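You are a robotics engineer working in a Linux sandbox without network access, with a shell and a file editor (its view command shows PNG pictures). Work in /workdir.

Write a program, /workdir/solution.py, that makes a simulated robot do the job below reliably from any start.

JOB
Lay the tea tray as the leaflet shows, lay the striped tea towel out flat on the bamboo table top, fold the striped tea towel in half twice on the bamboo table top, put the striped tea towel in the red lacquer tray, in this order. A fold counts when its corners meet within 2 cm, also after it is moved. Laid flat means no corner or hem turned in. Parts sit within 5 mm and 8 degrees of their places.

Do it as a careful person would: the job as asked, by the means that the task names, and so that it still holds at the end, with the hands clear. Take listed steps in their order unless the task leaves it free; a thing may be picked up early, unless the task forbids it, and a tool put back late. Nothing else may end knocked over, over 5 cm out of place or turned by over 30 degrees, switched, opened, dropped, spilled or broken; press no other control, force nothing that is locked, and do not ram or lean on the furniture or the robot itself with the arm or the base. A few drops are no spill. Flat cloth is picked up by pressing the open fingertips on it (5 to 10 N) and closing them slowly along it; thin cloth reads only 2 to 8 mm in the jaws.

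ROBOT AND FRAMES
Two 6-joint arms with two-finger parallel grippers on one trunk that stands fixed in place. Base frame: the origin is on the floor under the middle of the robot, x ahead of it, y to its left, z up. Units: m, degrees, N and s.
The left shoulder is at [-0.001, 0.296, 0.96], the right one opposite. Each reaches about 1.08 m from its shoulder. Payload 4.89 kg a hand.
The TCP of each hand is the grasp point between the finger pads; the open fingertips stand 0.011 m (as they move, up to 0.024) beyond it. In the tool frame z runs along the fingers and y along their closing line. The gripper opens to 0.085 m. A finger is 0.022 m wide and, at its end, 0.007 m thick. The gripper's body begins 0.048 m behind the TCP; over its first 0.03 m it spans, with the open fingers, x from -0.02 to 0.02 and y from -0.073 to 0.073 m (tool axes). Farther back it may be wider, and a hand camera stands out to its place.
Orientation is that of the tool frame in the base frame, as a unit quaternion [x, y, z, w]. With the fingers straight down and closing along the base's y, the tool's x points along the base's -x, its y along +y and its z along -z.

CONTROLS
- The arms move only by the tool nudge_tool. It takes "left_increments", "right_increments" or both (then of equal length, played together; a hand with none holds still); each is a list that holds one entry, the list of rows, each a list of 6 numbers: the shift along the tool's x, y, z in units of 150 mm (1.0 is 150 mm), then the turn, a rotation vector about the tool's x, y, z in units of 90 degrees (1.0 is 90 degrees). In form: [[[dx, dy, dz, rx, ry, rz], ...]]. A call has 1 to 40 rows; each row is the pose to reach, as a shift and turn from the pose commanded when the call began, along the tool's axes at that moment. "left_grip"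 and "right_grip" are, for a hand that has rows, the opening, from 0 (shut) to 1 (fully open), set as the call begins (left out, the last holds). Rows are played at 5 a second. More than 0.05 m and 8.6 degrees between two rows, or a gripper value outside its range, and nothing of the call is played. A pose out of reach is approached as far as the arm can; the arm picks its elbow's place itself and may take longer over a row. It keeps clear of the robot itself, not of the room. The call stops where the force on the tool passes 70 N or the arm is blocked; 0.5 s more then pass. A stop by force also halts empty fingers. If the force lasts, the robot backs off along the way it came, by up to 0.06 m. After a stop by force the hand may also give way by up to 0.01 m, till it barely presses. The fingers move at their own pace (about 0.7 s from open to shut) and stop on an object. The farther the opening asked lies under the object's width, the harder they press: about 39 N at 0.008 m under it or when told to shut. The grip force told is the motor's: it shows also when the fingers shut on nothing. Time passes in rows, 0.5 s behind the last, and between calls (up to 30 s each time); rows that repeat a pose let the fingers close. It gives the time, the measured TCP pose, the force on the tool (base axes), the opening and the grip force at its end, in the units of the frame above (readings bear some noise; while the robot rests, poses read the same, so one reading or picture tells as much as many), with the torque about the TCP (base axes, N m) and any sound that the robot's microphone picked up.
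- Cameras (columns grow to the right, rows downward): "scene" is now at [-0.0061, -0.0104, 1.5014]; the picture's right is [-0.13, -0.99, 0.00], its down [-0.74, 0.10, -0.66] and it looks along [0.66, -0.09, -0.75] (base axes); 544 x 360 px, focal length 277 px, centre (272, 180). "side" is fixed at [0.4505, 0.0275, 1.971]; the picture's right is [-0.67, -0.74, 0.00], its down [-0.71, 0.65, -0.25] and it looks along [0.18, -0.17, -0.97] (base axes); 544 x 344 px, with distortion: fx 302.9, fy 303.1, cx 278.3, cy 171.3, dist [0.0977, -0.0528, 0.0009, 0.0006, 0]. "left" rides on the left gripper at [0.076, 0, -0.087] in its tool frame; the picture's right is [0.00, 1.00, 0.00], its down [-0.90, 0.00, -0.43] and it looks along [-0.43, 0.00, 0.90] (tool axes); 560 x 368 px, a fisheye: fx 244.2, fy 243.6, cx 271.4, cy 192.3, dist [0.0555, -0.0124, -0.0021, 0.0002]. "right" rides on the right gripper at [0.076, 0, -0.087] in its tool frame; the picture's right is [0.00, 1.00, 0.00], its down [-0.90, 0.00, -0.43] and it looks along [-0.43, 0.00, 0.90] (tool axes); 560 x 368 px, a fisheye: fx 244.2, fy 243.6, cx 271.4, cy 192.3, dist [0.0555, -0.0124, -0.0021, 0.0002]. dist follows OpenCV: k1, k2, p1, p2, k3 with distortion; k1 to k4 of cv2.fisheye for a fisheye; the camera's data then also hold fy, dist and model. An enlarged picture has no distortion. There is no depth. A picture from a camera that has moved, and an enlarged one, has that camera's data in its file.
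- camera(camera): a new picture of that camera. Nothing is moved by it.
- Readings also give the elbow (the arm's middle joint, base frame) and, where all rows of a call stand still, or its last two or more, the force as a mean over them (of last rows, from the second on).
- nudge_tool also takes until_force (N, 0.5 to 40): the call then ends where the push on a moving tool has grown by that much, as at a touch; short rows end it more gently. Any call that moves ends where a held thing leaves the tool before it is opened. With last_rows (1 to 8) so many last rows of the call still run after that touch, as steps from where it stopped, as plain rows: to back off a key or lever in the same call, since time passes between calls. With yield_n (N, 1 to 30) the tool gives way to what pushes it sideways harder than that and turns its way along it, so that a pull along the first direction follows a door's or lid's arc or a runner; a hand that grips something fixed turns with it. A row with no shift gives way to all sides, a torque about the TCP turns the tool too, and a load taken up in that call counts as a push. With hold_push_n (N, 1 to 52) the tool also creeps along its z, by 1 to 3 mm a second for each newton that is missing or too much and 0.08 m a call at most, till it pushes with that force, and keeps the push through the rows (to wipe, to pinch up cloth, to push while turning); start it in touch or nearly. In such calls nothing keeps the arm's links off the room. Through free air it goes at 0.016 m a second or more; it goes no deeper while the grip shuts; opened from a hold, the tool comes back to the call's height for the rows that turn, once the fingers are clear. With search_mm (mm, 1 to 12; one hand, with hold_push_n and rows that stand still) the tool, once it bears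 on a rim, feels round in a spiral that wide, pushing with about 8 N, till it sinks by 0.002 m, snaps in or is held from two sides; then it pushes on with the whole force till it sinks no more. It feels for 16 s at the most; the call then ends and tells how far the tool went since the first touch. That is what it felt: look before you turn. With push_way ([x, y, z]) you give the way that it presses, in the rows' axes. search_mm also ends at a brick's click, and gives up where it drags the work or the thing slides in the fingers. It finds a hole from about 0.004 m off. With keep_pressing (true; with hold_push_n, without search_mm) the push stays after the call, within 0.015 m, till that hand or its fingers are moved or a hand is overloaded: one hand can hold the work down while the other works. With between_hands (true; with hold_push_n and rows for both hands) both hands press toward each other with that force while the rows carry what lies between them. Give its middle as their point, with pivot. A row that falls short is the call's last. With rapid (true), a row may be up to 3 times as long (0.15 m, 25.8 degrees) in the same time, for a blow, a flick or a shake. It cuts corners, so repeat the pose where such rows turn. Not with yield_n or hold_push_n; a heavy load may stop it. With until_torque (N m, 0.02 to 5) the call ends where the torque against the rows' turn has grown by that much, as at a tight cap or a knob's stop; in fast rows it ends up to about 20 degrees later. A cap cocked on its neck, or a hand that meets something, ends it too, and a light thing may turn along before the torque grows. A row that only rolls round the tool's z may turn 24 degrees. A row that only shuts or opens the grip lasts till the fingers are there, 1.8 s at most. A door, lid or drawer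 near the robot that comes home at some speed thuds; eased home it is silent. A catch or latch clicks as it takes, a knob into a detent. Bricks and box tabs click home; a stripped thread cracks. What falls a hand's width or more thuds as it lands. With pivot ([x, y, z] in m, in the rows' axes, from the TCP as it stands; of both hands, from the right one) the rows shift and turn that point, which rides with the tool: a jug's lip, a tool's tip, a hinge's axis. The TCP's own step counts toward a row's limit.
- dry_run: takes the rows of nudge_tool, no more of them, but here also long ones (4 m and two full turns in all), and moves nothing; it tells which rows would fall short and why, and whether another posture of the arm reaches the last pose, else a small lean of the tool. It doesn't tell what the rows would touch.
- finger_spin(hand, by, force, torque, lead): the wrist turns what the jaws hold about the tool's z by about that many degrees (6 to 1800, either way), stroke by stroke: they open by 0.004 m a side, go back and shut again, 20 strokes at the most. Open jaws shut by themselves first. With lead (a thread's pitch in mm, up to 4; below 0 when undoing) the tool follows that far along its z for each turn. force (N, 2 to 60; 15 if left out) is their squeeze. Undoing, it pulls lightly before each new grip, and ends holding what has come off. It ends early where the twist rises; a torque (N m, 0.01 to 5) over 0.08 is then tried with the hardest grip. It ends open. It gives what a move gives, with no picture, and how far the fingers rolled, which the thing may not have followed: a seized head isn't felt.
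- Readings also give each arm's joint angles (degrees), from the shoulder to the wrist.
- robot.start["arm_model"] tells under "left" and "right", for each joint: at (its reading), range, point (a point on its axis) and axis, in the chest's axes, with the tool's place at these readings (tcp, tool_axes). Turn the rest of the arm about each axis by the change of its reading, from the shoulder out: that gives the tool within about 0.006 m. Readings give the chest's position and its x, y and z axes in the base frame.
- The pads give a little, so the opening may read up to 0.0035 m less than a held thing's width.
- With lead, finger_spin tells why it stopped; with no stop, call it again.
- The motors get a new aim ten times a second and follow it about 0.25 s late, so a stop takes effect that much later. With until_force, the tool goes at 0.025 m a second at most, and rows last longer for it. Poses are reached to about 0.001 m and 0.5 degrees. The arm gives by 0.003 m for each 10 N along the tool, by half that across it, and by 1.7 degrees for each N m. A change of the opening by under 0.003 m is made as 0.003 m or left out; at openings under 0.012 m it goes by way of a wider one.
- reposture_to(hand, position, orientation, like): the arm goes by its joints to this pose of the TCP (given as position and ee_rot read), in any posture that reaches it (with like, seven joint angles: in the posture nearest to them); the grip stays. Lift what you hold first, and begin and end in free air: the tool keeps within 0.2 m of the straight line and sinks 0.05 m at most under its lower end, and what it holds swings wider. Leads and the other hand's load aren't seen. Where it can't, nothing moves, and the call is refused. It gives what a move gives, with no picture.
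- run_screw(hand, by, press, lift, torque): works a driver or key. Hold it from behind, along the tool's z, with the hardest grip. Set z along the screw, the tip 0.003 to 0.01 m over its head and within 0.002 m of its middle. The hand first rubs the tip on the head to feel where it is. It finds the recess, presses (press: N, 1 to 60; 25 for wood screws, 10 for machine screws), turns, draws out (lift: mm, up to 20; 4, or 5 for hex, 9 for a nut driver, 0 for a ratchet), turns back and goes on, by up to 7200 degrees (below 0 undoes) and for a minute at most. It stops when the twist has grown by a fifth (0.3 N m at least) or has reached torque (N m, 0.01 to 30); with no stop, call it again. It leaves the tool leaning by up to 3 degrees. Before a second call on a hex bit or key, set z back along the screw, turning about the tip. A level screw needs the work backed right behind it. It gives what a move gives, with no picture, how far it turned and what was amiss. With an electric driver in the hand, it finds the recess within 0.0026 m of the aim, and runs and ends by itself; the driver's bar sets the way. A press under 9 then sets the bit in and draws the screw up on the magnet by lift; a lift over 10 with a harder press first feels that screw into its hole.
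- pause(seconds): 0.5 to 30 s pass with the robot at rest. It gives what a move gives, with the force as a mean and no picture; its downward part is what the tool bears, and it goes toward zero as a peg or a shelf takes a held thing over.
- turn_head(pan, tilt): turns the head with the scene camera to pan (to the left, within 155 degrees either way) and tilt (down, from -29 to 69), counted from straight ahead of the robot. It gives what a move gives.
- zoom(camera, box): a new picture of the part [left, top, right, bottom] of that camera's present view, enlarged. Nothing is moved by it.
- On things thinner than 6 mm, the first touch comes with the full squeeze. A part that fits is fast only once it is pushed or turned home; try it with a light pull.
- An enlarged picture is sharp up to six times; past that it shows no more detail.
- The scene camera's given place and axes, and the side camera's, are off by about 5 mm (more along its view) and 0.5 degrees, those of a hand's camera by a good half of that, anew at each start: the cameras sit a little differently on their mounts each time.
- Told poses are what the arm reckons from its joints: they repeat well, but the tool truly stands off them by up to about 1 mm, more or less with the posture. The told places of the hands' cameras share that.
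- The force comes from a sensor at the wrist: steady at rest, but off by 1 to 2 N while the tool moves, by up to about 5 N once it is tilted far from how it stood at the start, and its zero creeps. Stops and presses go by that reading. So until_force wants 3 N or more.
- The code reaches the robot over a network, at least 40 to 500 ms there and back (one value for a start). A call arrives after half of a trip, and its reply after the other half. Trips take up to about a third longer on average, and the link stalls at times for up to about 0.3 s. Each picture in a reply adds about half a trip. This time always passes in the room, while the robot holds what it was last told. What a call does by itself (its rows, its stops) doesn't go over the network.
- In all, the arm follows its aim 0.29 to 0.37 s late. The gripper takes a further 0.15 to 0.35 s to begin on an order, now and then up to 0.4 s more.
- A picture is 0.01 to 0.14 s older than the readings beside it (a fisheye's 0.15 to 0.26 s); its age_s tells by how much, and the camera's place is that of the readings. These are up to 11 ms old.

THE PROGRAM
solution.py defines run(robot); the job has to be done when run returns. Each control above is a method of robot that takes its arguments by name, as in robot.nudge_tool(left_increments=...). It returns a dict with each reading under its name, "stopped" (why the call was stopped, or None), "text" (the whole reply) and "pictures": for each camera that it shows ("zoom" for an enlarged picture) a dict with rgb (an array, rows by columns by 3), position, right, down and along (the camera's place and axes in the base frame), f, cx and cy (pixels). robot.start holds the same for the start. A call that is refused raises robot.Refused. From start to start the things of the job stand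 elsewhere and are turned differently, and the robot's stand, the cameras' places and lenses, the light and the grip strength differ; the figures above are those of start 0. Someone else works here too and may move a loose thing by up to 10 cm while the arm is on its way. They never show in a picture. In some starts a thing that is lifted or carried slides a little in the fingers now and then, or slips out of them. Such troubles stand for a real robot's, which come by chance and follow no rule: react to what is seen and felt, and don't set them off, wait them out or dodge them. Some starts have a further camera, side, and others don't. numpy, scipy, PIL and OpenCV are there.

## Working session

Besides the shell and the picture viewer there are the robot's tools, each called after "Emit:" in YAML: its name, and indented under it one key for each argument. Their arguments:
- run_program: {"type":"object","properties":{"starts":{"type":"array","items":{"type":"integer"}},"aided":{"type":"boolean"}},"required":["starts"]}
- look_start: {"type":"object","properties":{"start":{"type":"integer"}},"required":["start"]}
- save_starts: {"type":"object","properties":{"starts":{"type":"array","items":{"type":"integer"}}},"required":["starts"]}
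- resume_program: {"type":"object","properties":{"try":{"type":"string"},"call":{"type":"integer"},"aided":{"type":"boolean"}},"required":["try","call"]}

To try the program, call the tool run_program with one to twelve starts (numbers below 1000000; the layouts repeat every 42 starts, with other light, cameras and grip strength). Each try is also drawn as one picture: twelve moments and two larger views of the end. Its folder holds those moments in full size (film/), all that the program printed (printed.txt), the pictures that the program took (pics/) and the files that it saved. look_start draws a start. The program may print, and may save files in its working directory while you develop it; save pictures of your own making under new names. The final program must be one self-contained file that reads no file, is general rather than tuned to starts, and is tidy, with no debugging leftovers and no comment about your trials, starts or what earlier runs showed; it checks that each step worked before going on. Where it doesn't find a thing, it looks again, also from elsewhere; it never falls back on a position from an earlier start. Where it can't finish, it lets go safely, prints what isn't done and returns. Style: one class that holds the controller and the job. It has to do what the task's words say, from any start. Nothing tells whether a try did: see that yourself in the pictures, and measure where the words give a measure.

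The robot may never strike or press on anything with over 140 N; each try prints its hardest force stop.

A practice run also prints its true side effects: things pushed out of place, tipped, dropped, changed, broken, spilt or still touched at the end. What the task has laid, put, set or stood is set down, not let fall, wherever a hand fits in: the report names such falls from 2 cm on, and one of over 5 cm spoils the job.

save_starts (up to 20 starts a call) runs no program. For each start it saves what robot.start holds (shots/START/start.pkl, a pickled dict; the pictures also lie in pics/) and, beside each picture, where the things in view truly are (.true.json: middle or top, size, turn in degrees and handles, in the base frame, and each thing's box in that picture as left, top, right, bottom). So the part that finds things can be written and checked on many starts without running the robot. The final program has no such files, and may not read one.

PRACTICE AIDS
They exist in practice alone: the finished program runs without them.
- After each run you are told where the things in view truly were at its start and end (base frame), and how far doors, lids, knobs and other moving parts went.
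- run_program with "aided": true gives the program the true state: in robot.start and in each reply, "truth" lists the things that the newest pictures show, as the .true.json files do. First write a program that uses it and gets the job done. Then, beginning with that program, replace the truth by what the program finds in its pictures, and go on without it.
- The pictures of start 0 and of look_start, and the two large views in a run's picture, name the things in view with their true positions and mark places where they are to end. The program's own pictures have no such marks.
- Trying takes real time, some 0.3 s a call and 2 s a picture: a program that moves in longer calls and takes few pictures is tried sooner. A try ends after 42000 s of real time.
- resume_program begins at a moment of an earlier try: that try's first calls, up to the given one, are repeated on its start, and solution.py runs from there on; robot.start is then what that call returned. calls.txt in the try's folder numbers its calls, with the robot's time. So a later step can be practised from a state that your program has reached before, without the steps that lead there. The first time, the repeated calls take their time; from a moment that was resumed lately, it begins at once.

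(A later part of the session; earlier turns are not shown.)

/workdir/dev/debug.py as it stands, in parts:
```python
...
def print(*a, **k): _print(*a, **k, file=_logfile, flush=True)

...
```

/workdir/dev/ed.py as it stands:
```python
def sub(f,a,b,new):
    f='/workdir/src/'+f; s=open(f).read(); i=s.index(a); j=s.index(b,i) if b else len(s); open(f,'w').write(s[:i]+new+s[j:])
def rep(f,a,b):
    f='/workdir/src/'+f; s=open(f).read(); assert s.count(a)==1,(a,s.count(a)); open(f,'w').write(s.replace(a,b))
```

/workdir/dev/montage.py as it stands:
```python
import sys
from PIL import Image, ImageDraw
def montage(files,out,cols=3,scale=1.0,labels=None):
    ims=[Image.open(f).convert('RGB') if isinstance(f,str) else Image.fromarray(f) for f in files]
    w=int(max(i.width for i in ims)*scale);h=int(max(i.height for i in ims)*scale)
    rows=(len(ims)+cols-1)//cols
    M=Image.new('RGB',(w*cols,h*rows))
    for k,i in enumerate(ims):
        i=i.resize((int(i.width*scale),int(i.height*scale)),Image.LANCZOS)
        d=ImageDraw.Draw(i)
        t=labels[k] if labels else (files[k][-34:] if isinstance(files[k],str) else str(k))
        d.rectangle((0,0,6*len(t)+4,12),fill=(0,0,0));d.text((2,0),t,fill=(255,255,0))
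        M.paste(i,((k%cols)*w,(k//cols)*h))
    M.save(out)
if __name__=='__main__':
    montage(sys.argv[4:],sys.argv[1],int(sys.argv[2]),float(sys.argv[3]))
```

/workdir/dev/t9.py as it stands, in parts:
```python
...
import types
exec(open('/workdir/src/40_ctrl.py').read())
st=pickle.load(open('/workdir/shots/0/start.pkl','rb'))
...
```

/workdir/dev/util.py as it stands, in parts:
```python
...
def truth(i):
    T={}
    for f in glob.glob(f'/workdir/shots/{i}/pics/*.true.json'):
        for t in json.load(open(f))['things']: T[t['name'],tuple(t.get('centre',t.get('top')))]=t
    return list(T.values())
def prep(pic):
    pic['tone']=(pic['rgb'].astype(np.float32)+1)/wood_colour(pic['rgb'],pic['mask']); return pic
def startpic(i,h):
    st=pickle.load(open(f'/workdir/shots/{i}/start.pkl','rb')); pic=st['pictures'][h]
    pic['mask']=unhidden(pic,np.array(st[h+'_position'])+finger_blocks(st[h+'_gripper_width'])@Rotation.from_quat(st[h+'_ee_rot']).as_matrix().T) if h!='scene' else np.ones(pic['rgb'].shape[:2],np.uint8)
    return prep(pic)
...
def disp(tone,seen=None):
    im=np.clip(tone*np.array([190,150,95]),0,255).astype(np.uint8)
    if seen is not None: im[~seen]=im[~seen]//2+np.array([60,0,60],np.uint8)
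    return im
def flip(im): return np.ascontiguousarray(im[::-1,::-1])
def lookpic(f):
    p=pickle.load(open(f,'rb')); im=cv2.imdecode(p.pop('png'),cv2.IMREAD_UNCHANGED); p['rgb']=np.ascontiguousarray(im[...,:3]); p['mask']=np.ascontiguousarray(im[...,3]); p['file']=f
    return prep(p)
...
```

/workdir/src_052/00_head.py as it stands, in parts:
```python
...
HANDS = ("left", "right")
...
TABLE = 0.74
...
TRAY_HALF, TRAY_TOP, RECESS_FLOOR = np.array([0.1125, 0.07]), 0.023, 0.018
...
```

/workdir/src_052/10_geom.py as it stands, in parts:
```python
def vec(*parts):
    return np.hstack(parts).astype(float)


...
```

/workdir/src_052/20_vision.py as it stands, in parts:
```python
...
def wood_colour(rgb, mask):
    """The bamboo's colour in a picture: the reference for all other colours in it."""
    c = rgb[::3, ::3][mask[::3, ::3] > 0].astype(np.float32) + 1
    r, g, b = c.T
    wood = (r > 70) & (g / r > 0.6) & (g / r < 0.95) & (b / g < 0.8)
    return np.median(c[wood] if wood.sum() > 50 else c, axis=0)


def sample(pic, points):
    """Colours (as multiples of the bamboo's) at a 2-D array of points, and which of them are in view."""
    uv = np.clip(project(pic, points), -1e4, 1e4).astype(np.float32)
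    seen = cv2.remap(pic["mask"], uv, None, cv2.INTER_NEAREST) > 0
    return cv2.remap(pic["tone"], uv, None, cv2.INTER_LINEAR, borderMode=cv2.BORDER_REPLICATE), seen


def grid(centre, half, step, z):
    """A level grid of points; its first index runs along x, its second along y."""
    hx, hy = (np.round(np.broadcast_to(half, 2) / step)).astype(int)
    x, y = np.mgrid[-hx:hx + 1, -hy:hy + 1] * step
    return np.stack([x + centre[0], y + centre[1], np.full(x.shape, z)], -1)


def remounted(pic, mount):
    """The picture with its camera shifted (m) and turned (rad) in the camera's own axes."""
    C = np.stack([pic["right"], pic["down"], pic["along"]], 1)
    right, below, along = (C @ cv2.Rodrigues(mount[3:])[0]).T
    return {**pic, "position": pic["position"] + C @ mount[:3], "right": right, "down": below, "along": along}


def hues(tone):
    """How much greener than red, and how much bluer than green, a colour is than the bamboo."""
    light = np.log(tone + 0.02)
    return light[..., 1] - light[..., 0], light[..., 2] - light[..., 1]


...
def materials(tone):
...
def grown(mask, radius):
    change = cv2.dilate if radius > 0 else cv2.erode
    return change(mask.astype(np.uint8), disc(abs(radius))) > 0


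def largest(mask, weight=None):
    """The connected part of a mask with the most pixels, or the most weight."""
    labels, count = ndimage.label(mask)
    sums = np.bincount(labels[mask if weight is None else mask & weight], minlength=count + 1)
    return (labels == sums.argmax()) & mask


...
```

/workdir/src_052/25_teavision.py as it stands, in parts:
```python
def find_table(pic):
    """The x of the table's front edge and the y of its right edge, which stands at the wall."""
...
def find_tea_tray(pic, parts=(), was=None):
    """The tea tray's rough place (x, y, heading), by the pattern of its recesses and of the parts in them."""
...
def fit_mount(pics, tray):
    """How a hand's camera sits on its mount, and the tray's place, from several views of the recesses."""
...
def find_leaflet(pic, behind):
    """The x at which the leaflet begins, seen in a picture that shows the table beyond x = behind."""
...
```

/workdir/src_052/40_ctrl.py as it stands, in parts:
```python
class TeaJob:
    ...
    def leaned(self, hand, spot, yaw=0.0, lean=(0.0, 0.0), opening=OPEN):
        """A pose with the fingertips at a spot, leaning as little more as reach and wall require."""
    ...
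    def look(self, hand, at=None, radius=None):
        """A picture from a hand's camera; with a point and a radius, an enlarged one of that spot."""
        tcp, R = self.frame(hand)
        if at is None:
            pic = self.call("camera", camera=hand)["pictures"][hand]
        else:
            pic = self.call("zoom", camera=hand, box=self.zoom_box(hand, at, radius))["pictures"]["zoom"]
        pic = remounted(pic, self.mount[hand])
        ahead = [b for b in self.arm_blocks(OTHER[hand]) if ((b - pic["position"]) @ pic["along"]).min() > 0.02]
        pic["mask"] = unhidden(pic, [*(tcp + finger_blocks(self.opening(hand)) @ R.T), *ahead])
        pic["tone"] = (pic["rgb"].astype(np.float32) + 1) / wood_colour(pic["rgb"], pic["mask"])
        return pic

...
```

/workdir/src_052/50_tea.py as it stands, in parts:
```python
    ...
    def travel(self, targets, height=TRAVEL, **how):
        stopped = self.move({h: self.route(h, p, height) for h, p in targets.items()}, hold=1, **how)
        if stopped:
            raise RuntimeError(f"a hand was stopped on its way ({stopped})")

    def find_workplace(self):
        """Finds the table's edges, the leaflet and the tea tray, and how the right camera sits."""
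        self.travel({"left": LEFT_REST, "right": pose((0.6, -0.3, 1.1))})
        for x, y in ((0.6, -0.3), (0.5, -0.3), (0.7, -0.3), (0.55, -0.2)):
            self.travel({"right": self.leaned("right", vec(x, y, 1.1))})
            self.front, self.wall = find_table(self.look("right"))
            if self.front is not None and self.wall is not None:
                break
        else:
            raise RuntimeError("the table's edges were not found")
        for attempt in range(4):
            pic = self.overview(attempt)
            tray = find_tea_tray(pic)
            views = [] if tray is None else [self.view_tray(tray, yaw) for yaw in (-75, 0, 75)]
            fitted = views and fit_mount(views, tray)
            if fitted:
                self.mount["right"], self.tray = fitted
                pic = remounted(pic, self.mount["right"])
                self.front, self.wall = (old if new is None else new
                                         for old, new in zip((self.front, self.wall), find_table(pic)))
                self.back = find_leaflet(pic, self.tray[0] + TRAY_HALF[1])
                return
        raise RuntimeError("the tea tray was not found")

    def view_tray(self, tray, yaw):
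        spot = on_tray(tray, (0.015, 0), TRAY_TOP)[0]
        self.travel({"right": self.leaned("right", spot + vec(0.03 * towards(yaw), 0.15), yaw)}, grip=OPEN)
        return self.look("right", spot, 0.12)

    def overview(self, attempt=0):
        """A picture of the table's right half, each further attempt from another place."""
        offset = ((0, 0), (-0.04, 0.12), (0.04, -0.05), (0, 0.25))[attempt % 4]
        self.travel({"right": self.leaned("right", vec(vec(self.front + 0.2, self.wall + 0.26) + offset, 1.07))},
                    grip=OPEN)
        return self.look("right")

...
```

View /workdir/view/m.jpg

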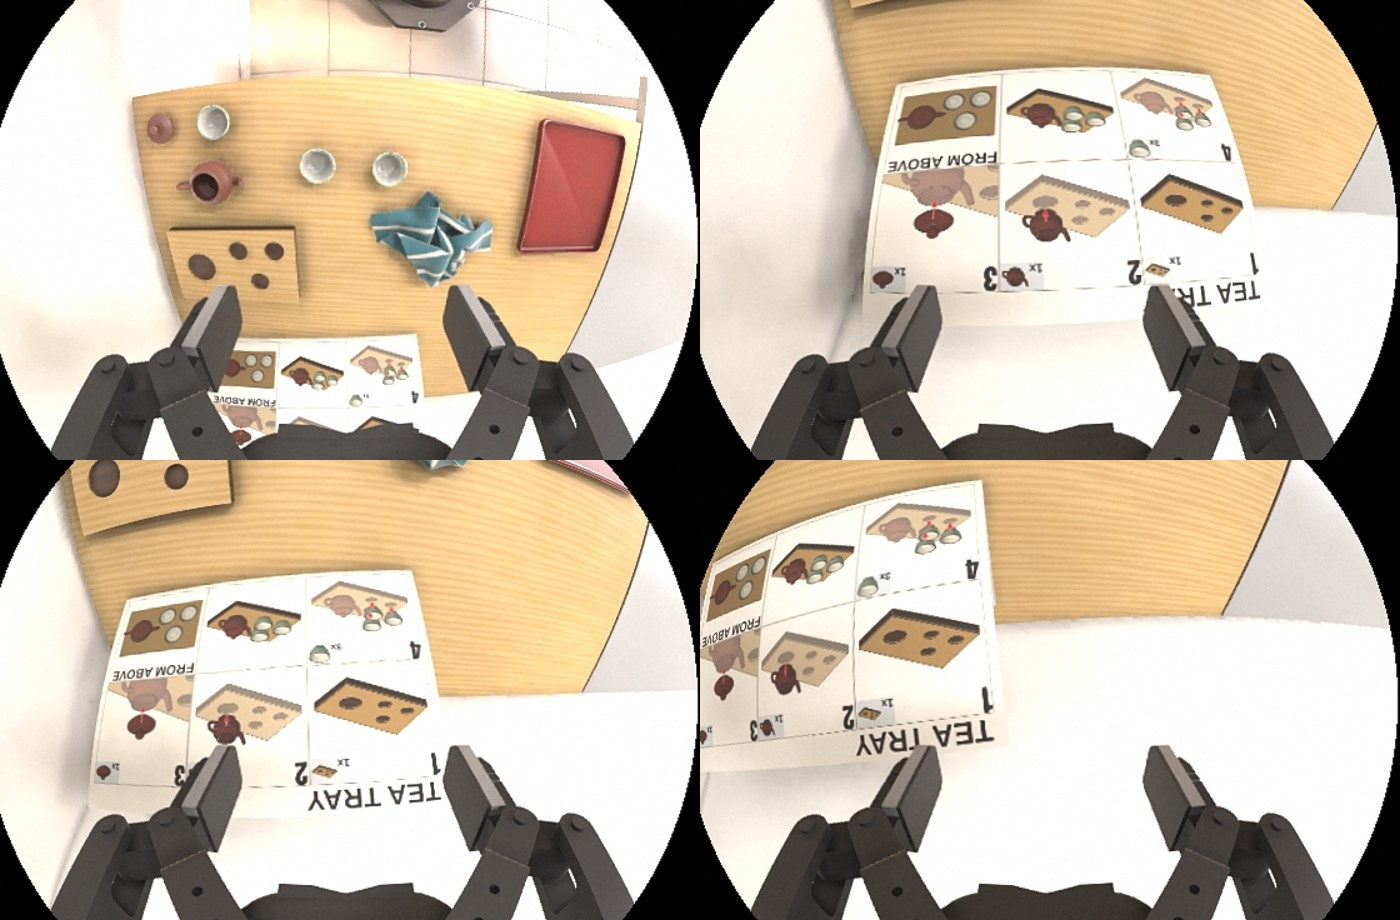

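```bash
cd /workdir; cat > dev/t52.py <<'EOF'
exec(open('/workdir/dev/util.py').read())
p=lookpic(sys.argv[1]); print(find_table(p),wood_colour(p['rgb'],p['mask']))
points = grid((0.65, -0.25), (0.45, 0.65), 0.002, TABLE)
tone, seen = sample(p, points)
wood = materials(tone)["wood"] & seen
top = largest(grown(grown(grown(wood, 1), -10), 9))
g,b=hues(tone)
ims=[flip(disp(tone,seen)),flip(np.dstack([wood*255,top*255,seen*100]).astype(np.uint8)),flip(np.clip(np.dstack([g*600+128]*3),0,255).astype(np.uint8)),flip(np.clip(np.dstack([b*400+128]*3),0,255).astype(np.uint8))]
Image.fromarray(np.vstack([np.hstack(ims[:2]),np.hstack(ims[2:])])).save('/workdir/view/m.jpg',quality=90)
for x,y in ((.55,-.2),(.7,-.3),(.9,-.1),(.7,0),(.6,-.3),(.5,-.4),(.4,-.3),(.3,-.5)):
    i,j=((np.array([x,y])-points[0,0,:2])/.002).astype(int); print(x,y,tone[i,j],g[i,j],b[i,j])
EOF
python3 dev/t52.py runs/053_start61/look003.pkl
```

```text
[np.float64(0.7730000000000001), np.float64(-0.637)] [243. 198. 139.]
0.55 -0.2 [1.0535 1.1607 1.2285] 0.09521749 0.05583802
0.7 -0.3 [1.0379 1.0516 1.0411] 0.012835354 -0.009830311
0.9 -0.1 [1.0166 1.0172 0.993 ] 0.0005363263 -0.023594642
0.7 0 [0.9937 0.998  1.0185] 0.00427961 0.019945128
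0.6 -0.3 [0.9343 0.9341 0.9464] -0.00011181459 0.012740649
0.5 -0.4 [1.0449 1.0687 1.0697] 0.022084154 0.00092659146
0.4 -0.3 [1.0469 1.1798 1.4064] 0.11733284 0.17304988
0.3 -0.5 [1.0535 1.2925 1.8417] 0.20097765 0.34960434
```

View /workdir/view/m.jpg

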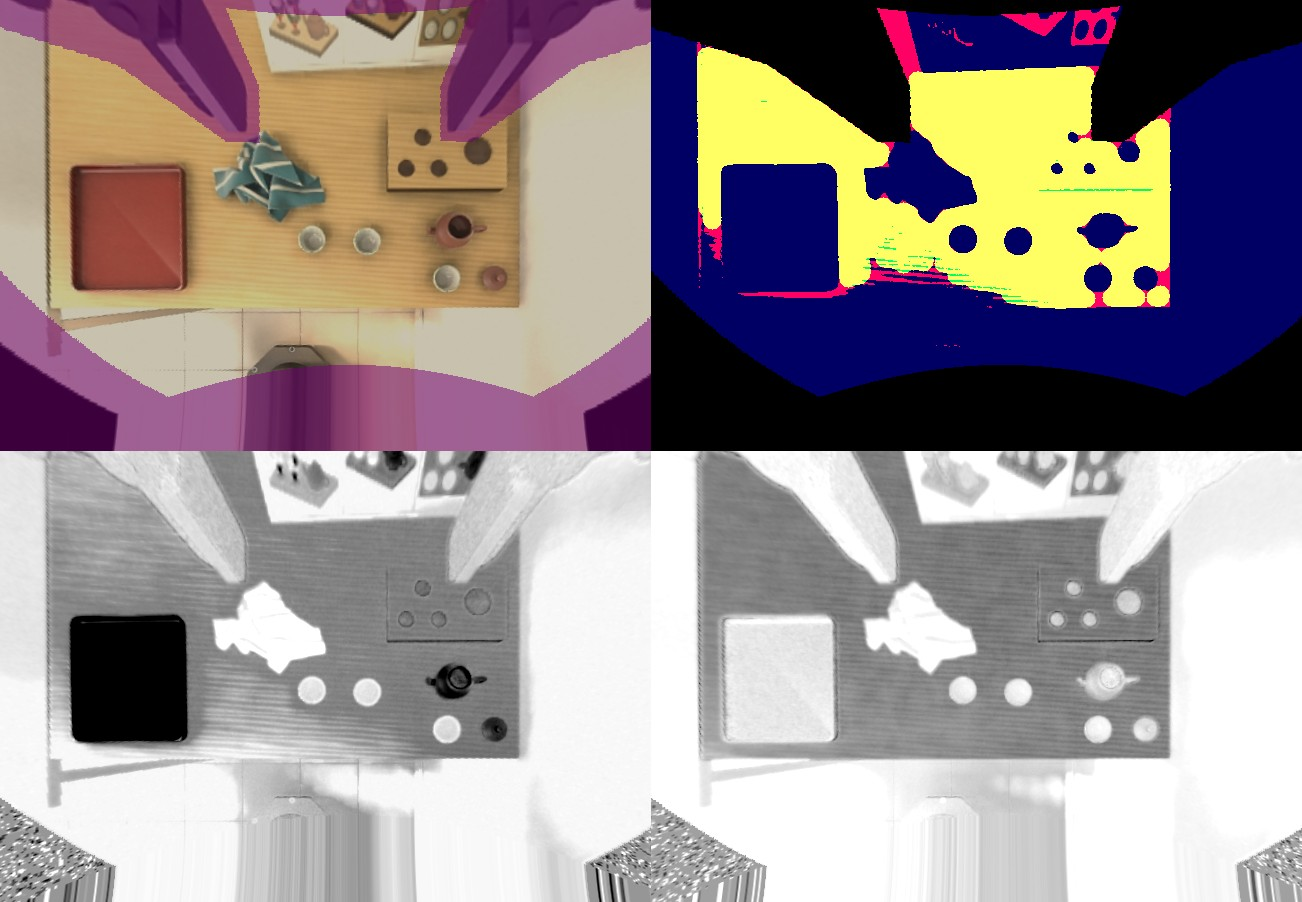

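```bash
cd /workdir; ls shots | sort -n | tr '\n' ' '; ls shots/0 shots/0/pics; ls dev/t*.py | tr '\n' ' '; grep -n "find_table" dev/*.py | cut -c1-140 | head
```

```text
0 1 2 3 4 5 6 7 8 9 10 11 12 13 14 15 16 17 18 19 20 21 22 23 24 25 26 27 28 29 30 31 shots/0:
pics
start.pkl

shots/0/pics:
000_left.json
000_left.png
000_left.true.json
000_right.json
000_right.png
000_right.true.json
000_scene.json
000_scene.png
000_scene.true.json
000_side.json
000_side.png
000_side.true.json
dev/t1.py dev/t10.py dev/t11.py dev/t12.py dev/t13.py dev/t14.py dev/t15.py dev/t16.py dev/t17.py dev/t18.py dev/t19.py dev/t2.py dev/t20.py dev/t21.py dev/t22.py dev/t23.py dev/t24.py dev/t25.py dev/t26.py dev/t27.py dev/t28.py dev/t29.py dev/t3.py dev/t30.py dev/t31.py dev/t32.py dev/t33.py dev/t34.py dev/t35.py dev/t36.py dev/t37.py dev/t38.py dev/t39.py dev/t4.py dev/t40.py dev/t41.py dev/t42.py dev/t43.py dev/t44.py dev/t45.py dev/t46.py dev/t47.py dev/t48.py dev/t49.py dev/t5.py dev/t50.py dev/t51.py dev/t52.py dev/t6.py dev/t7.py dev/t8.py dev/t9.py dev/t25.py:2:p=lookpic('runs/013_start6/look003.pkl'); print(find_table(p)); print([ (k,v[0].get('top'),v[0].get('centre')) for k,v in p['tr
dev/t28.py:3:    f,w=find_table(p); return (None if f is None else round(1000*f), None if w is None else round(1000*w))
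dev/t30.py:4:    f,w=[np.median([e for e in es if e is not None] or [np.nan]) for es in zip(*[find_table(startpic(i,h)) for h in HANDS])]
dev/t52.py:2:p=lookpic(sys.argv[1]); print(find_table(p),wood_colour(p['rgb'],p['mask']))
dev/t6.py:8:        t0=time.time(); e=find_table(p); tray=find_tea_tray(p); P=find_parts(p,vec(T[0]-.345,T[0]+.04,T[1]-.465,T[1]+.465))
dev/t6.py:20:        p=startpic(i,h); e=find_table(p); out.append([None if a is None else int(1000*(a-b)) for a,b in zip(e,(T[0]-.345,T[1]-.
```

Emit:
save_starts:
  starts: [84,85,86,87,88,89,90,91,92,93,94,95,96,97,98,99,100,101,102,61]

```text
shots/84: start.pkl, pics/000_scene.true.json, pics/000_right.true.json, pics/000_left.true.json, pics/000_side.true.json
shots/85: start.pkl, pics/000_scene.true.json, pics/000_right.true.json, pics/000_left.true.json, pics/000_side.true.json
shots/86: start.pkl, pics/000_scene.true.json, pics/000_right.true.json, pics/000_left.true.json, pics/000_side.true.json
shots/87: start.pkl, pics/000_scene.true.json, pics/000_right.true.json, pics/000_left.true.json, pics/000_side.true.json
shots/88: start.pkl, pics/000_scene.true.json, pics/000_right.true.json, pics/000_left.true.json, pics/000_side.true.json
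shots/89: start.pkl, pics/000_scene.true.json, pics/000_right.true.json, pics/000_left.true.json, pics/000_side.true.json
shots/90: start.pkl, pics/000_scene.true.json, pics/000_right.true.json, pics/000_left.true.json, pics/000_side.true.json
shots/91: start.pkl, pics/000_scene.true.json, pics/000_right.true.json, pics/000_left.true.json, pics/000_side.true.json
shots/92: start.pkl, pics/000_scene.true.json, pics/000_right.true.json, pics/000_left.true.json, pics/000_side.true.json
shots/93: start.pkl, pics/000_scene.true.json, pics/000_right.true.json, pics/000_left.true.json, pics/000_side.true.json
shots/94: start.pkl, pics/000_scene.true.json, pics/000_right.true.json, pics/000_left.true.json, pics/000_side.true.json
shots/95: start.pkl, pics/000_scene.true.json, pics/000_right.true.json, pics/000_left.true.json, pics/000_side.true.json
shots/96: start.pkl, pics/000_scene.true.json, pics/000_right.true.json, pics/000_left.true.json, pics/000_side.true.json
shots/97: start.pkl, pics/000_scene.true.json, pics/000_right.true.json, pics/000_left.true.json, pics/000_side.true.json
shots/98: start.pkl, pics/000_scene.true.json, pics/000_right.true.json, pics/000_left.true.json, pics/000_side.true.json
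shots/99: start.pkl, pics/000_scene.true.json, pics/000_right.true.json, pics/000_left.true.json, pics/000_side.true.json
shots/100: start.pkl, pics/000_scene.true.json, pics/000_right.true.json, pics/000_left.true.json, pics/000_side.true.json
shots/101: start.pkl, pics/000_scene.true.json, pics/000_right.true.json, pics/000_left.true.json, pics/000_side.true.json
shots/102: start.pkl, pics/000_scene.true.json, pics/000_right.true.json, pics/000_left.true.json, pics/000_side.true.json
shots/61: start.pkl, pics/000_scene.true.json, pics/000_right.true.json, pics/000_left.true.json, pics/000_side.true.json
```

Emit:
save_starts:
  starts: [126,127,128,129,130,131,132,133,134,135,136,137,138,139,140,141,142,143,144,145]

```text
shots/126: start.pkl, pics/000_scene.true.json, pics/000_right.true.json, pics/000_left.true.json, pics/000_side.true.json
shots/127: start.pkl, pics/000_scene.true.json, pics/000_right.true.json, pics/000_left.true.json, pics/000_side.true.json
shots/128: start.pkl, pics/000_scene.true.json, pics/000_right.true.json, pics/000_left.true.json, pics/000_side.true.json
shots/129: start.pkl, pics/000_scene.true.json, pics/000_right.true.json, pics/000_left.true.json, pics/000_side.true.json
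shots/130: start.pkl, pics/000_scene.true.json, pics/000_right.true.json, pics/000_left.true.json, pics/000_side.true.json
shots/131: start.pkl, pics/000_scene.true.json, pics/000_right.true.json, pics/000_left.true.json, pics/000_side.true.json
shots/132: start.pkl, pics/000_scene.true.json, pics/000_right.true.json, pics/000_left.true.json, pics/000_side.true.json
shots/133: start.pkl, pics/000_scene.true.json, pics/000_right.true.json, pics/000_left.true.json, pics/000_side.true.json
shots/134: start.pkl, pics/000_scene.true.json, pics/000_right.true.json, pics/000_left.true.json, pics/000_side.true.json
shots/135: start.pkl, pics/000_scene.true.json, pics/000_right.true.json, pics/000_left.true.json, pics/000_side.true.json
shots/136: start.pkl, pics/000_scene.true.json, pics/000_right.true.json, pics/000_left.true.json, pics/000_side.true.json
shots/137: start.pkl, pics/000_scene.true.json, pics/000_right.true.json, pics/000_left.true.json, pics/000_side.true.json
shots/138: start.pkl, pics/000_scene.true.json, pics/000_right.true.json, pics/000_left.true.json, pics/000_side.true.json
shots/139: start.pkl, pics/000_scene.true.json, pics/000_right.true.json, pics/000_left.true.json, pics/000_side.true.json
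shots/140: start.pkl, pics/000_scene.true.json, pics/000_right.true.json, pics/000_left.true.json, pics/000_side.true.json
shots/141: start.pkl, pics/000_scene.true.json, pics/000_right.true.json, pics/000_left.true.json, pics/000_side.true.json
shots/142: start.pkl, pics/000_scene.true.json, pics/000_right.true.json, pics/000_left.true.json, pics/000_side.true.json
shots/143: start.pkl, pics/000_scene.true.json, pics/000_right.true.json, pics/000_left.true.json, pics/000_side.true.json
shots/144: start.pkl, pics/000_scene.true.json, pics/000_right.true.json, pics/000_left.true.json, pics/000_side.true.json
shots/145: start.pkl, pics/000_scene.true.json, pics/000_right.true.json, pics/000_left.true.json, pics/000_side.true.json
```

Emit:
save_starts:
  starts: [146,147,148,149,150,151,152,153,154,155,156,157,103,104,105,106,107,108,109,110]

```text
shots/146: start.pkl, pics/000_scene.true.json, pics/000_right.true.json, pics/000_left.true.json, pics/000_side.true.json
shots/147: start.pkl, pics/000_scene.true.json, pics/000_right.true.json, pics/000_left.true.json, pics/000_side.true.json
shots/148: start.pkl, pics/000_scene.true.json, pics/000_right.true.json, pics/000_left.true.json, pics/000_side.true.json
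shots/149: start.pkl, pics/000_scene.true.json, pics/000_right.true.json, pics/000_left.true.json, pics/000_side.true.json
shots/150: start.pkl, pics/000_scene.true.json, pics/000_right.true.json, pics/000_left.true.json, pics/000_side.true.json
shots/151: start.pkl, pics/000_scene.true.json, pics/000_right.true.json, pics/000_left.true.json, pics/000_side.true.json
shots/152: start.pkl, pics/000_scene.true.json, pics/000_right.true.json, pics/000_left.true.json, pics/000_side.true.json
shots/153: start.pkl, pics/000_scene.true.json, pics/000_right.true.json, pics/000_left.true.json, pics/000_side.true.json
shots/154: start.pkl, pics/000_scene.true.json, pics/000_right.true.json, pics/000_left.true.json, pics/000_side.true.json
shots/155: start.pkl, pics/000_scene.true.json, pics/000_right.true.json, pics/000_left.true.json, pics/000_side.true.json
shots/156: start.pkl, pics/000_scene.true.json, pics/000_right.true.json, pics/000_left.true.json, pics/000_side.true.json
shots/157: start.pkl, pics/000_scene.true.json, pics/000_right.true.json, pics/000_left.true.json, pics/000_side.true.json
shots/103: start.pkl, pics/000_scene.true.json, pics/000_right.true.json, pics/000_left.true.json, pics/000_side.true.json
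shots/104: start.pkl, pics/000_scene.true.json, pics/000_right.true.json, pics/000_left.true.json, pics/000_side.true.json
shots/105: start.pkl, pics/000_scene.true.json, pics/000_right.true.json, pics/000_left.true.json, pics/000_side.true.json
shots/106: start.pkl, pics/000_scene.true.json, pics/000_right.true.json, pics/000_left.true.json, pics/000_side.true.json
shots/107: start.pkl, pics/000_scene.true.json, pics/000_right.true.json, pics/000_left.true.json, pics/000_side.true.json
shots/108: start.pkl, pics/000_scene.true.json, pics/000_right.true.json, pics/000_left.true.json, pics/000_side.true.json
shots/109: start.pkl, pics/000_scene.true.json, pics/000_right.true.json, pics/000_left.true.json, pics/000_side.true.json
shots/110: start.pkl, pics/000_scene.true.json, pics/000_right.true.json, pics/000_left.true.json, pics/000_side.true.json
```

Emit:
save_starts:
  starts: [168,169,170,171,172,173,174,175,176,177,178,179,180,181,182,183,184,185,186,187]

```text
shots/168: start.pkl, pics/000_scene.true.json, pics/000_right.true.json, pics/000_left.true.json, pics/000_side.true.json
shots/169: start.pkl, pics/000_scene.true.json, pics/000_right.true.json, pics/000_left.true.json, pics/000_side.true.json
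shots/170: start.pkl, pics/000_scene.true.json, pics/000_right.true.json, pics/000_left.true.json, pics/000_side.true.json
shots/171: start.pkl, pics/000_scene.true.json, pics/000_right.true.json, pics/000_left.true.json, pics/000_side.true.json
shots/172: start.pkl, pics/000_scene.true.json, pics/000_right.true.json, pics/000_left.true.json, pics/000_side.true.json
shots/173: start.pkl, pics/000_scene.true.json, pics/000_right.true.json, pics/000_left.true.json, pics/000_side.true.json
shots/174: start.pkl, pics/000_scene.true.json, pics/000_right.true.json, pics/000_left.true.json, pics/000_side.true.json
shots/175: start.pkl, pics/000_scene.true.json, pics/000_right.true.json, pics/000_left.true.json, pics/000_side.true.json
shots/176: start.pkl, pics/000_scene.true.json, pics/000_right.true.json, pics/000_left.true.json, pics/000_side.true.json
shots/177: start.pkl, pics/000_scene.true.json, pics/000_right.true.json, pics/000_left.true.json, pics/000_side.true.json
shots/178: start.pkl, pics/000_scene.true.json, pics/000_right.true.json, pics/000_left.true.json, pics/000_side.true.json
shots/179: start.pkl, pics/000_scene.true.json, pics/000_right.true.json, pics/000_left.true.json, pics/000_side.true.json
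shots/180: start.pkl, pics/000_scene.true.json, pics/000_right.true.json, pics/000_left.true.json, pics/000_side.true.json
shots/181: start.pkl, pics/000_scene.true.json, pics/000_right.true.json, pics/000_left.true.json, pics/000_side.true.json
shots/182: start.pkl, pics/000_scene.true.json, pics/000_right.true.json, pics/000_left.true.json, pics/000_side.true.json
shots/183: start.pkl, pics/000_scene.true.json, pics/000_right.true.json, pics/000_left.true.json, pics/000_side.true.json
shots/184: start.pkl, pics/000_scene.true.json, pics/000_right.true.json, pics/000_left.true.json, pics/000_side.true.json
shots/185: start.pkl, pics/000_scene.true.json, pics/000_right.true.json, pics/000_left.true.json, pics/000_side.true.json
shots/186: start.pkl, pics/000_scene.true.json, pics/000_right.true.json, pics/000_left.true.json, pics/000_side.true.json
shots/187: start.pkl, pics/000_scene.true.json, pics/000_right.true.json, pics/000_left.true.json, pics/000_side.true.json
```

Emit:
save_starts:
  starts: [188,189,190,191,192,193,194,195,196,197,198,199,111,112,113,114,115,210,211,212]

```text
shots/188: start.pkl, pics/000_scene.true.json, pics/000_right.true.json, pics/000_left.true.json, pics/000_side.true.json
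shots/189: start.pkl, pics/000_scene.true.json, pics/000_right.true.json, pics/000_left.true.json, pics/000_side.true.json
shots/190: start.pkl, pics/000_scene.true.json, pics/000_right.true.json, pics/000_left.true.json, pics/000_side.true.json
shots/191: start.pkl, pics/000_scene.true.json, pics/000_right.true.json, pics/000_left.true.json, pics/000_side.true.json
shots/192: start.pkl, pics/000_scene.true.json, pics/000_right.true.json, pics/000_left.true.json, pics/000_side.true.json
shots/193: start.pkl, pics/000_scene.true.json, pics/000_right.true.json, pics/000_left.true.json, pics/000_side.true.json
shots/194: start.pkl, pics/000_scene.true.json, pics/000_right.true.json, pics/000_left.true.json, pics/000_side.true.json
shots/195: start.pkl, pics/000_scene.true.json, pics/000_right.true.json, pics/000_left.true.json, pics/000_side.true.json
shots/196: start.pkl, pics/000_scene.true.json, pics/000_right.true.json, pics/000_left.true.json, pics/000_side.true.json
shots/197: start.pkl, pics/000_scene.true.json, pics/000_right.true.json, pics/000_left.true.json, pics/000_side.true.json
shots/198: start.pkl, pics/000_scene.true.json, pics/000_right.true.json, pics/000_left.true.json, pics/000_side.true.json
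shots/199: start.pkl, pics/000_scene.true.json, pics/000_right.true.json, pics/000_left.true.json, pics/000_side.true.json
shots/111: start.pkl, pics/000_scene.true.json, pics/000_right.true.json, pics/000_left.true.json, pics/000_side.true.json
shots/112: start.pkl, pics/000_scene.true.json, pics/000_right.true.json, pics/000_left.true.json, pics/000_side.true.json
shots/113: start.pkl, pics/000_scene.true.json, pics/000_right.true.json, pics/000_left.true.json, pics/000_side.true.json
shots/114: start.pkl, pics/000_scene.true.json, pics/000_right.true.json, pics/000_left.true.json, pics/000_side.true.json
shots/115: start.pkl, pics/000_scene.true.json, pics/000_right.true.json, pics/000_left.true.json, pics/000_side.true.json
shots/210: start.pkl, pics/000_scene.true.json, pics/000_right.true.json, pics/000_left.true.json, pics/000_side.true.json
shots/211: start.pkl, pics/000_scene.true.json, pics/000_right.true.json, pics/000_left.true.json, pics/000_side.true.json
shots/212: start.pkl, pics/000_scene.true.json, pics/000_right.true.json, pics/000_left.true.json, pics/000_side.true.json
```

```bash
cd /workdir
cat > dev/t53.py <<'EOF'
exec(open('/workdir/dev/util.py').read())
import os
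def one(i):
    T={t['name']:t for t in truth(i)}; out=[]
    for h in HANDS:
        p=startpic(i,h); w=wood_colour(p['rgb'],p['mask']); out.append((w,find_table(p)))
    top=T.get('bamboo table top',{}).get('top')
    return i,top,out
if __name__=='__main__':
    import multiprocessing as mp
    R=mp.Pool(2).map(one,sorted(int(s) for s in os.listdir('/workdir/shots')))
    W=np.array([o[0] for r in R for o in r[2]]); print(np.percentile(W,[0,2,10,50,90,98,100],axis=0)); print(np.percentile(W[:,1:]/W[:,:2],[0,2,10,50,90,98,100],axis=0))
    print('bright',[(r[0],h,o[0].tolist()) for r in R for h,o in zip('LR',r[2]) if o[0][0]>232])
    print('dark',[(r[0],h,o[0].tolist()) for r in R for h,o in zip('LR',r[2]) if o[0][0]<120])
    for i,top,out in R:
        if top is None: continue
        e=[[None if a is None else int(1000*(a-b)) for a,b in zip(o[1],(top[0]-.35,top[1]-.468))] for o in out]
        if any(v is not None and abs(v)>12 for x in e for v in x) or None in e[1]: print(i,e,[o[0].tolist() for o in out])
EOF
python3 dev/t53.py
```

```text
[[131.   102.    67.  ]
 [138.26 112.52  75.  ]
 [151.   123.    83.3 ]
 [187.   152.   102.  ]
 [217.   176.7  120.7 ]
 [239.22 193.74 135.48]
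 [250.   201.   146.  ]]
[[0.6916 0.6081]
 [0.7481 0.6244]
 [0.7767 0.6443]
 [0.8151 0.675 ]
 [0.8475 0.7041]
 [0.8634 0.7225]
 [0.8921 0.7273]]
bright [(20, 'R', [233.0, 201.0, 146.0]), (61, 'R', [240.0, 195.0, 137.0]), (84, 'R', [250.0, 192.0, 121.0]), (85, 'R', [247.0, 193.0, 125.0]), (128, 'R', [240.0, 196.5, 136.0]), (136, 'L', [240.0, 193.0, 132.0]), (141, 'R', [236.0, 194.0, 139.0]), (145, 'R', [237.0, 192.0, 124.0]), (168, 'R', [236.0, 199.0, 143.0]), (199, 'L', [246.0, 197.0, 122.0])]
dark []
2 [[3, -4], [-3, None]] [[194.0, 154.0, 99.0], [201.0, 158.0, 105.0]]
5 [[-3, -7], [-17, None]] [[198.0, 155.0, 104.0], [188.0, 146.0, 97.0]]
6 [[-3, -5], [-33, None]] [[187.0, 156.0, 107.0], [196.0, 161.0, 108.0]]
8 [[-1, 1], [-9, None]] [[162.0, 138.0, 97.0], [201.0, 167.0, 117.0]]
10 [[1, 3], [-7, None]] [[182.0, 151.0, 109.0], [193.0, 153.0, 109.0]]
11 [[3, 0], [-5, None]] [[180.0, 145.0, 98.0], [193.0, 147.0, 96.0]]
15 [[1, 21], [-1, -4]] [[183.0, 150.0, 100.0], [180.0, 149.0, 102.0]]
20 [[3, -5], [-8, None]] [[189.0, 162.0, 113.0], [233.0, 201.0, 146.0]]
23 [[0, 13], [-8, None]] [[203.0, 168.0, 120.0], [181.0, 154.0, 112.0]]
26 [[-1, -13], [-15, None]] [[138.0, 106.0, 68.0], [135.0, 102.0, 67.0]]
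28 [[3, 9], [-8, None]] [[142.0, 116.0, 79.0], [145.0, 121.0, 84.0]]
29 [[3, -3], [-3, None]] [[193.0, 147.0, 95.0], [156.0, 117.0, 75.0]]
31 [[1, 9], [-17, None]] [[185.0, 148.0, 101.0], [194.0, 160.0, 113.0]]
84 [[3, 1], [51, None]] [[217.0, 167.0, 106.0], [250.0, 192.0, 121.0]]
89 [[-3, 13], [-7, -3]] [[209.0, 173.0, 119.0], [211.0, 169.0, 116.0]]
94 [[3, 7], [-7, None]] [[194.0, 156.0, 105.0], [211.0, 170.0, 114.0]]
95 [[1, 7], [-3, None]] [[180.0, 155.0, 107.0], [213.0, 169.0, 111.0]]
104 [[1, 257], [-10, None]] [[206.0, 167.0, 114.0], [225.0, 190.0, 137.0]]
110 [[-1, 5], [-13, None]] [[159.0, 130.5, 87.0], [140.0, 115.0, 76.0]]
111 [[1, 11], [-1, None]] [[156.0, 127.0, 88.0], [164.0, 126.0, 83.0]]
112 [[3, 3], [-6, None]] [[219.0, 175.0, 115.0], [192.0, 161.0, 112.0]]
131 [[-5, 5], [-5, None]] [[209.0, 180.0, 121.0], [184.0, 155.0, 108.0]]
134 [[-3, 5], [-7, None]] [[191.0, 153.0, 104.0], [217.0, 174.0, 114.0]]
137 [[3, -4], [-1, None]] [[158.0, 125.0, 85.0], [151.0, 128.0, 93.0]]
138 [[5, 15], [1, 1]] [[181.0, 150.0, 103.0], [180.0, 153.0, 108.0]]
141 [[3, -4], [-5, None]] [[195.0, 168.0, 122.0], [236.0, 194.0, 139.0]]
143 [[-1, 7], [-19, None]] [[200.0, 159.0, 98.0], [186.0, 152.0, 98.0]]
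145 [[0, None], [3, None]] [[214.0, 165.0, 107.0], [237.0, 192.0, 124.0]]
146 [[3, -15], [0, None]] [[195.0, 153.0, 103.0], [173.0, 136.0, 88.0]]
153 [[-5, -13], [-7, -3]] [[187.0, 151.0, 103.0], [202.0, 169.0, 117.0]]
171 [[3, 13], [3, -3]] [[224.0, 186.0, 128.0], [199.0, 157.0, 106.0]]
174 [[-1, 15], [-5, 3]] [[182.0, 149.0, 102.0], [208.0, 176.0, 124.0]]
175 [[1, 1], [-7, None]] [[146.0, 120.0, 84.0], [140.0, 119.0, 86.0]]
177 [[5, 15], [-3, 0]] [[196.0, 159.0, 109.0], [196.0, 162.0, 112.0]]
178 [[-3, 7], [-3, None]] [[183.0, 145.0, 96.0], [219.0, 182.0, 124.0]]
179 [[None, 5], [-1, None]] [[167.0, 132.0, 88.0], [131.0, 105.0, 70.0]]
183 [[-5, 0], [-5, None]] [[180.0, 149.0, 102.0], [199.0, 168.0, 113.0]]
184 [[-1, -10], [-5, None]] [[181.0, 146.0, 97.0], [229.0, 187.0, 121.0]]
185 [[-1, -9], [-7, None]] [[211.0, 173.0, 122.0], [190.0, 157.0, 111.0]]
186 [[1, -3], [-1, None]] [[213.0, 176.0, 121.0], [197.0, 162.0, 110.0]]
187 [[0, -9], [-6, None]] [[219.0, 177.0, 118.0], [211.0, 167.0, 108.0]]
188 [[0, -1], [-10, None]] [[222.0, 175.0, 118.0], [198.0, 159.0, 110.0]]
190 [[3, -14], [-5, -4]] [[153.0, 125.0, 82.0], [161.0, 133.0, 89.0]]
191 [[-4, 1], [-12, None]] [[180.0, 148.0, 101.0], [194.0, 162.0, 112.0]]
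194 [[-1, 1], [-11, None]] [[195.0, 159.0, 110.0], [198.0, 163.0, 110.0]]
195 [[3, 5], [-7, None]] [[172.0, 139.0, 90.0], [209.0, 160.0, 101.0]]
197 [[1, -7], [1, None]] [[157.0, 123.0, 78.0], [175.0, 145.0, 95.0]]
199 [[-3, None], [-25, None]] [[246.0, 197.0, 122.0], [223.0, 176.0, 111.0]]
212 [[-1, 5], [-5, None]] [[176.0, 143.0, 98.0], [185.0, 151.0, 102.0]]
```

```bash
cd /workdir/dev; cat > p_tmp.py <<'EOF'
from ed import *
rep('20_vision.py','''def sample(pic, points):''','''def toned(rgb, mask):
    """A picture's colours as multiples of the bamboo's; where its red is overexposed, the green stands in."""
    tone = (rgb.astype(np.float32) + 1) / wood_colour(rgb, mask)
    glaring = (rgb[..., 0] > 247) & (tone[..., 2] < 1.15 * tone[..., 1])
    tone[glaring, 0] = tone[glaring, :2].max(1)
    return tone


def sample(pic, points):''')
rep('40_ctrl.py','''pic["tone"] = (pic["rgb"].astype(np.float32) + 1) / wood_colour(pic["rgb"], pic["mask"])''','''pic["tone"] = toned(pic["rgb"], pic["mask"])''')
sub('50_tea.py','''        for x, y in ((0.6, -0.3), (0.5, -0.3), (0.7, -0.3), (0.55, -0.2)):''','''    def view_tray(''','''        for attempt, (x, y) in enumerate(((0.6, -0.3), (0.5, -0.3), (0.7, -0.3), (0.55, -0.2), (0.6, -0.35), (0.45, -0.25))):
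            self.travel({"right": self.leaned("right", vec(x, y, 1.1))})
            rough = find_table(self.look("right"))
            if None in rough:
                continue
            self.front, self.wall = rough
            pic = self.overview(attempt)
            tray = find_tea_tray(pic)
            fitted = tray is not None and fit_mount([self.view_tray(tray, yaw) for yaw in (-75, 0, 75)], tray)
            if not fitted:
                continue
            pic = remounted(pic, fitted[0] - self.mount["right"])
            edges = find_table(pic)
            if None not in edges and np.abs(np.subtract(edges, rough)).max() < 0.02:
                (self.mount["right"], self.tray), (self.front, self.wall) = fitted, edges
                self.back = find_leaflet(pic, self.tray[0] + TRAY_HALF[1])
                return
        raise RuntimeError("the table's edges and the tea tray were not found")

''')
rep('50_tea.py','''fitted[0] - self.mount["right"])''','''fitted[0])''')
EOF
python3 p_tmp.py; sed -i "s|pic\['tone'\]=(pic\['rgb'\].astype(np.float32)+1)/wood_colour(pic\['rgb'\],pic\['mask'\])|pic['tone']=toned(pic['rgb'],pic['mask'])|" util.py; grep -n "toned" util.py; cd ..; python3 dev/t52.py runs/053_start61/look003.pkl | head -1; sed -n 75,197p src/25_teavision.py
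```

```text
13:    pic['tone']=toned(pic['rgb'],pic['mask']); return pic
[np.float64(0.48500000000000004), np.float64(-0.637)] [243. 198. 139.]
    views = [(pic, i, project(pic, p)) for pic in pics for i, p in find_recesses(pic, tray).items()]
    if len(views) < 3 * len(pics):
        return None

    def misses(v):
        places = on_tray(tray + v[6:], RECESSES, TRAY_TOP)
        angles = [(project(remounted(pic, v[:6]), places[i]) - pixel) / pic["f"] for pic, i, pixel in views]
        return vec(np.ravel(angles) / 0.001, v[:3] / 0.004, v[3:6] / 0.005)

    fit = optimize.least_squares(misses, np.zeros(9), loss="soft_l1", x_scale=vec(np.full(8, 0.003), 1))
    return (fit.x[:6], tray + fit.x[6:]) if np.abs(fit.fun).max() < 8 else None


def find_parts(pic, area):
    """Rough places of the tea things within an area (front, back, right, left): (kind, foot)."""
    def view(height):
        points = grid((np.mean(area[:2]), np.mean(area[2:])), np.diff(area)[::2] / 2 + 0.05, 0.002, TABLE + height)
        tone, seen = sample(pic, points)
        x, y = points[..., 0], points[..., 1]
        inside = (x > area[0] + 0.005) & (x < area[1]) & (y > area[2] + 0.012) & (y < area[3])
        return points, {k: m & seen for k, m in materials(tone).items()}, inside & grown(seen, -8)

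    points, made, inside = view(0.033)
    cups = round_spots(made["pale"] & ~grown(made["teal"], 1), points, 0.025, 0.55, inside)
    lacquer = grown(grown(made["red"], -20), 32)
    pots = round_spots(made["clay"] & ~lacquer, points, 0.034, 0.62, inside)
    points, made, inside = view(0.011)
    lids = round_spots(made["clay"] & ~lacquer, points, 0.0245, 0.55, inside)
    depth = [np.percentile(sample(pic, grid(p, 0.016, 0.002, TABLE + 0.055))[0][..., 0], 30) for p in pots]
    pots = [pots[i] for i in np.argsort(depth)[:1]]
    lids = [p for p in lids if all(norm(p[:2] - q[:2]) > 0.045 for q in pots)]
    return [(kind, vec(p[:2], TABLE)) for kind, spots in (("teapot", pots), ("lid", lids), ("cup", cups)) for p in spots]


def find_knob(pic, foot, reach):
    """The exact place of the lid's foot, by the round edges of its knob, or None."""
    step, top = 0.0004, foot + 0.0265 * Z
    points = grid(top, 0.026, step, top[2])
    tone, seen = sample(pic, points)
    gx, gy = np.gradient(cv2.GaussianBlur(np.log(tone.sum(-1)), (0, 0), 1.0))
    edges = ((gx + 1j * gy) * grown(seen, -2)) ** 2
    edges /= np.abs(edges) + np.percentile(np.abs(edges), 85) + 1e-12
    x, y = np.mgrid[-25:26, -25:26] * step
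    band = np.abs(np.hypot(x, y) - 0.0062) < 0.0017
    kernel = band * np.exp(2j * np.arctan2(y, x)) / band.sum()
    votes = cv2.filter2D(edges.real, -1, kernel.real) + cv2.filter2D(edges.imag, -1, kernel.imag)
    votes *= norm(points - top) < reach
    return vec(points.reshape(-1, 3)[votes.argmax(), :2], foot[2]) if votes.max() > 0.28 else None


def measure_part(pic, kind, foot, reach):
    """The exact place of the foot of a part that stands within reach of the given one, or None."""
    if kind == "lid" and foot[2] > TABLE + LID_SEAT:
        return find_knob(pic, foot, reach)
    radius, height = PARTS[kind]["ring"]
    shade = {"teapot": lambda tone: np.log(tone[..., 0] + 0.1), "lid": lambda tone: -clay_share(tone),
             "cup": lambda tone: -np.log(tone[..., 2] + 0.1) - hues(tone)[0]}[kind]
    ring = fit_ring(pic, foot + height * Z, radius, shade, reach)
    return ring[0] - height * Z if ring and abs(ring[1] - radius) < 0.0025 else None


def teapot_limbs(foot, spout):
    """Spout and handle as balls (middle, radius), for a spout that points to that heading."""
    balls = np.vstack([np.linspace(a, b, 6) for limb in (SPOUT, HANDLE) for a, b in zip(limb, limb[1:])])
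    return [(foot + vec(towards(spout) * out, up), radius) for out, up, radius in balls]


def find_spout(pics, foot):
    """The heading of the teapot's spout, and by how much (mm2) it fits better than the opposite one."""
    step, headings = 0.0007, np.arange(-180, 180, 1.5)
    points = grid(foot, 0.095, step, foot[2] + 0.03)
    body = [(foot + h * Z, np.interp(h, (0.006, 0.017, 0.038, 0.052), (0.023, 0.034, 0.034, 0.024)))
            for h in np.arange(0, 0.056, 0.003)]

    def outline(eye, balls):
        mask = np.zeros(points.shape[:2], np.uint8)
        for middle, radius in balls:
            scale = (eye[2] - points[0, 0, 2]) / (eye[2] - middle[2])
            i, j, _ = (eye + (middle - eye) * scale - points[0, 0]) / step * 16
            cv2.circle(mask, (int(j), int(i)), int(radius * scale / step * 16), 1, -1, shift=4)
        return mask > 0

    scores = np.zeros(len(headings))
    for pic in pics:
        tone, seen = sample(pic, points)
        gain = (2 * clay_share(tone) - 0.8) * (seen & ~outline(pic["position"], body))
        scores += [gain[outline(pic["position"], teapot_limbs(foot, a))].sum() for a in headings]
    scores = ndimage.gaussian_filter1d(scores, 1, mode="wrap") * (1000 * step) ** 2
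    best = headings[scores.argmax()]
    return best, scores.max() - scores[np.abs(wrap(headings - best)) > 90].max()


def find_leaflet(pic, behind):
    """The x at which the leaflet begins, seen in a picture that shows the table beyond x = behind."""
    points = grid((behind + 0.1, pic["position"][1]), (0.1, 0.4), 0.002, TABLE)
    tone, seen = sample(pic, points)
    made = materials(tone)
    paper = grown(grown(made["pale"] & seen & ~grown(made["teal"], 8), -2), 2)
    paper &= np.maximum.accumulate(made["wood"] & seen, axis=0)
    return points[paper.sum(1) > 8, 0, 0].min(initial=behind + 0.08)


def map_points():
    return grid((0.7, -0.15), (0.5, 0.7), MAP_STEP, TABLE)


def map_height(heights, points):
    """What a height map holds at some points."""
    cells = np.round((points[..., :2] - (0.2, -0.85)) / MAP_STEP).astype(int)
    return heights[tuple(np.moveaxis(np.clip(cells, 0, np.array(heights.shape) - 1), -1, 0))]


def widened(heights, by):
    return cv2.dilate(heights, disc(by / MAP_STEP))


def hold_pose(kind, foot, yaw, tilt, higher=0.0):
    """The pose of a hand that holds a part, tilted about the line between its pads."""
    width, height = PARTS[kind]["grip"]
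    p = pose(foot + height * Z, yaw, towards(yaw) * tilt)
    across, upright = np.abs(towards(90 - tilt))
    beyond = (height - PARTS[kind]["low"] - higher - 0.011 * across) / upright
    return p + vec(axes(p)[:, 2] * (beyond - fingertip(width)), 0, 0, 0)
```

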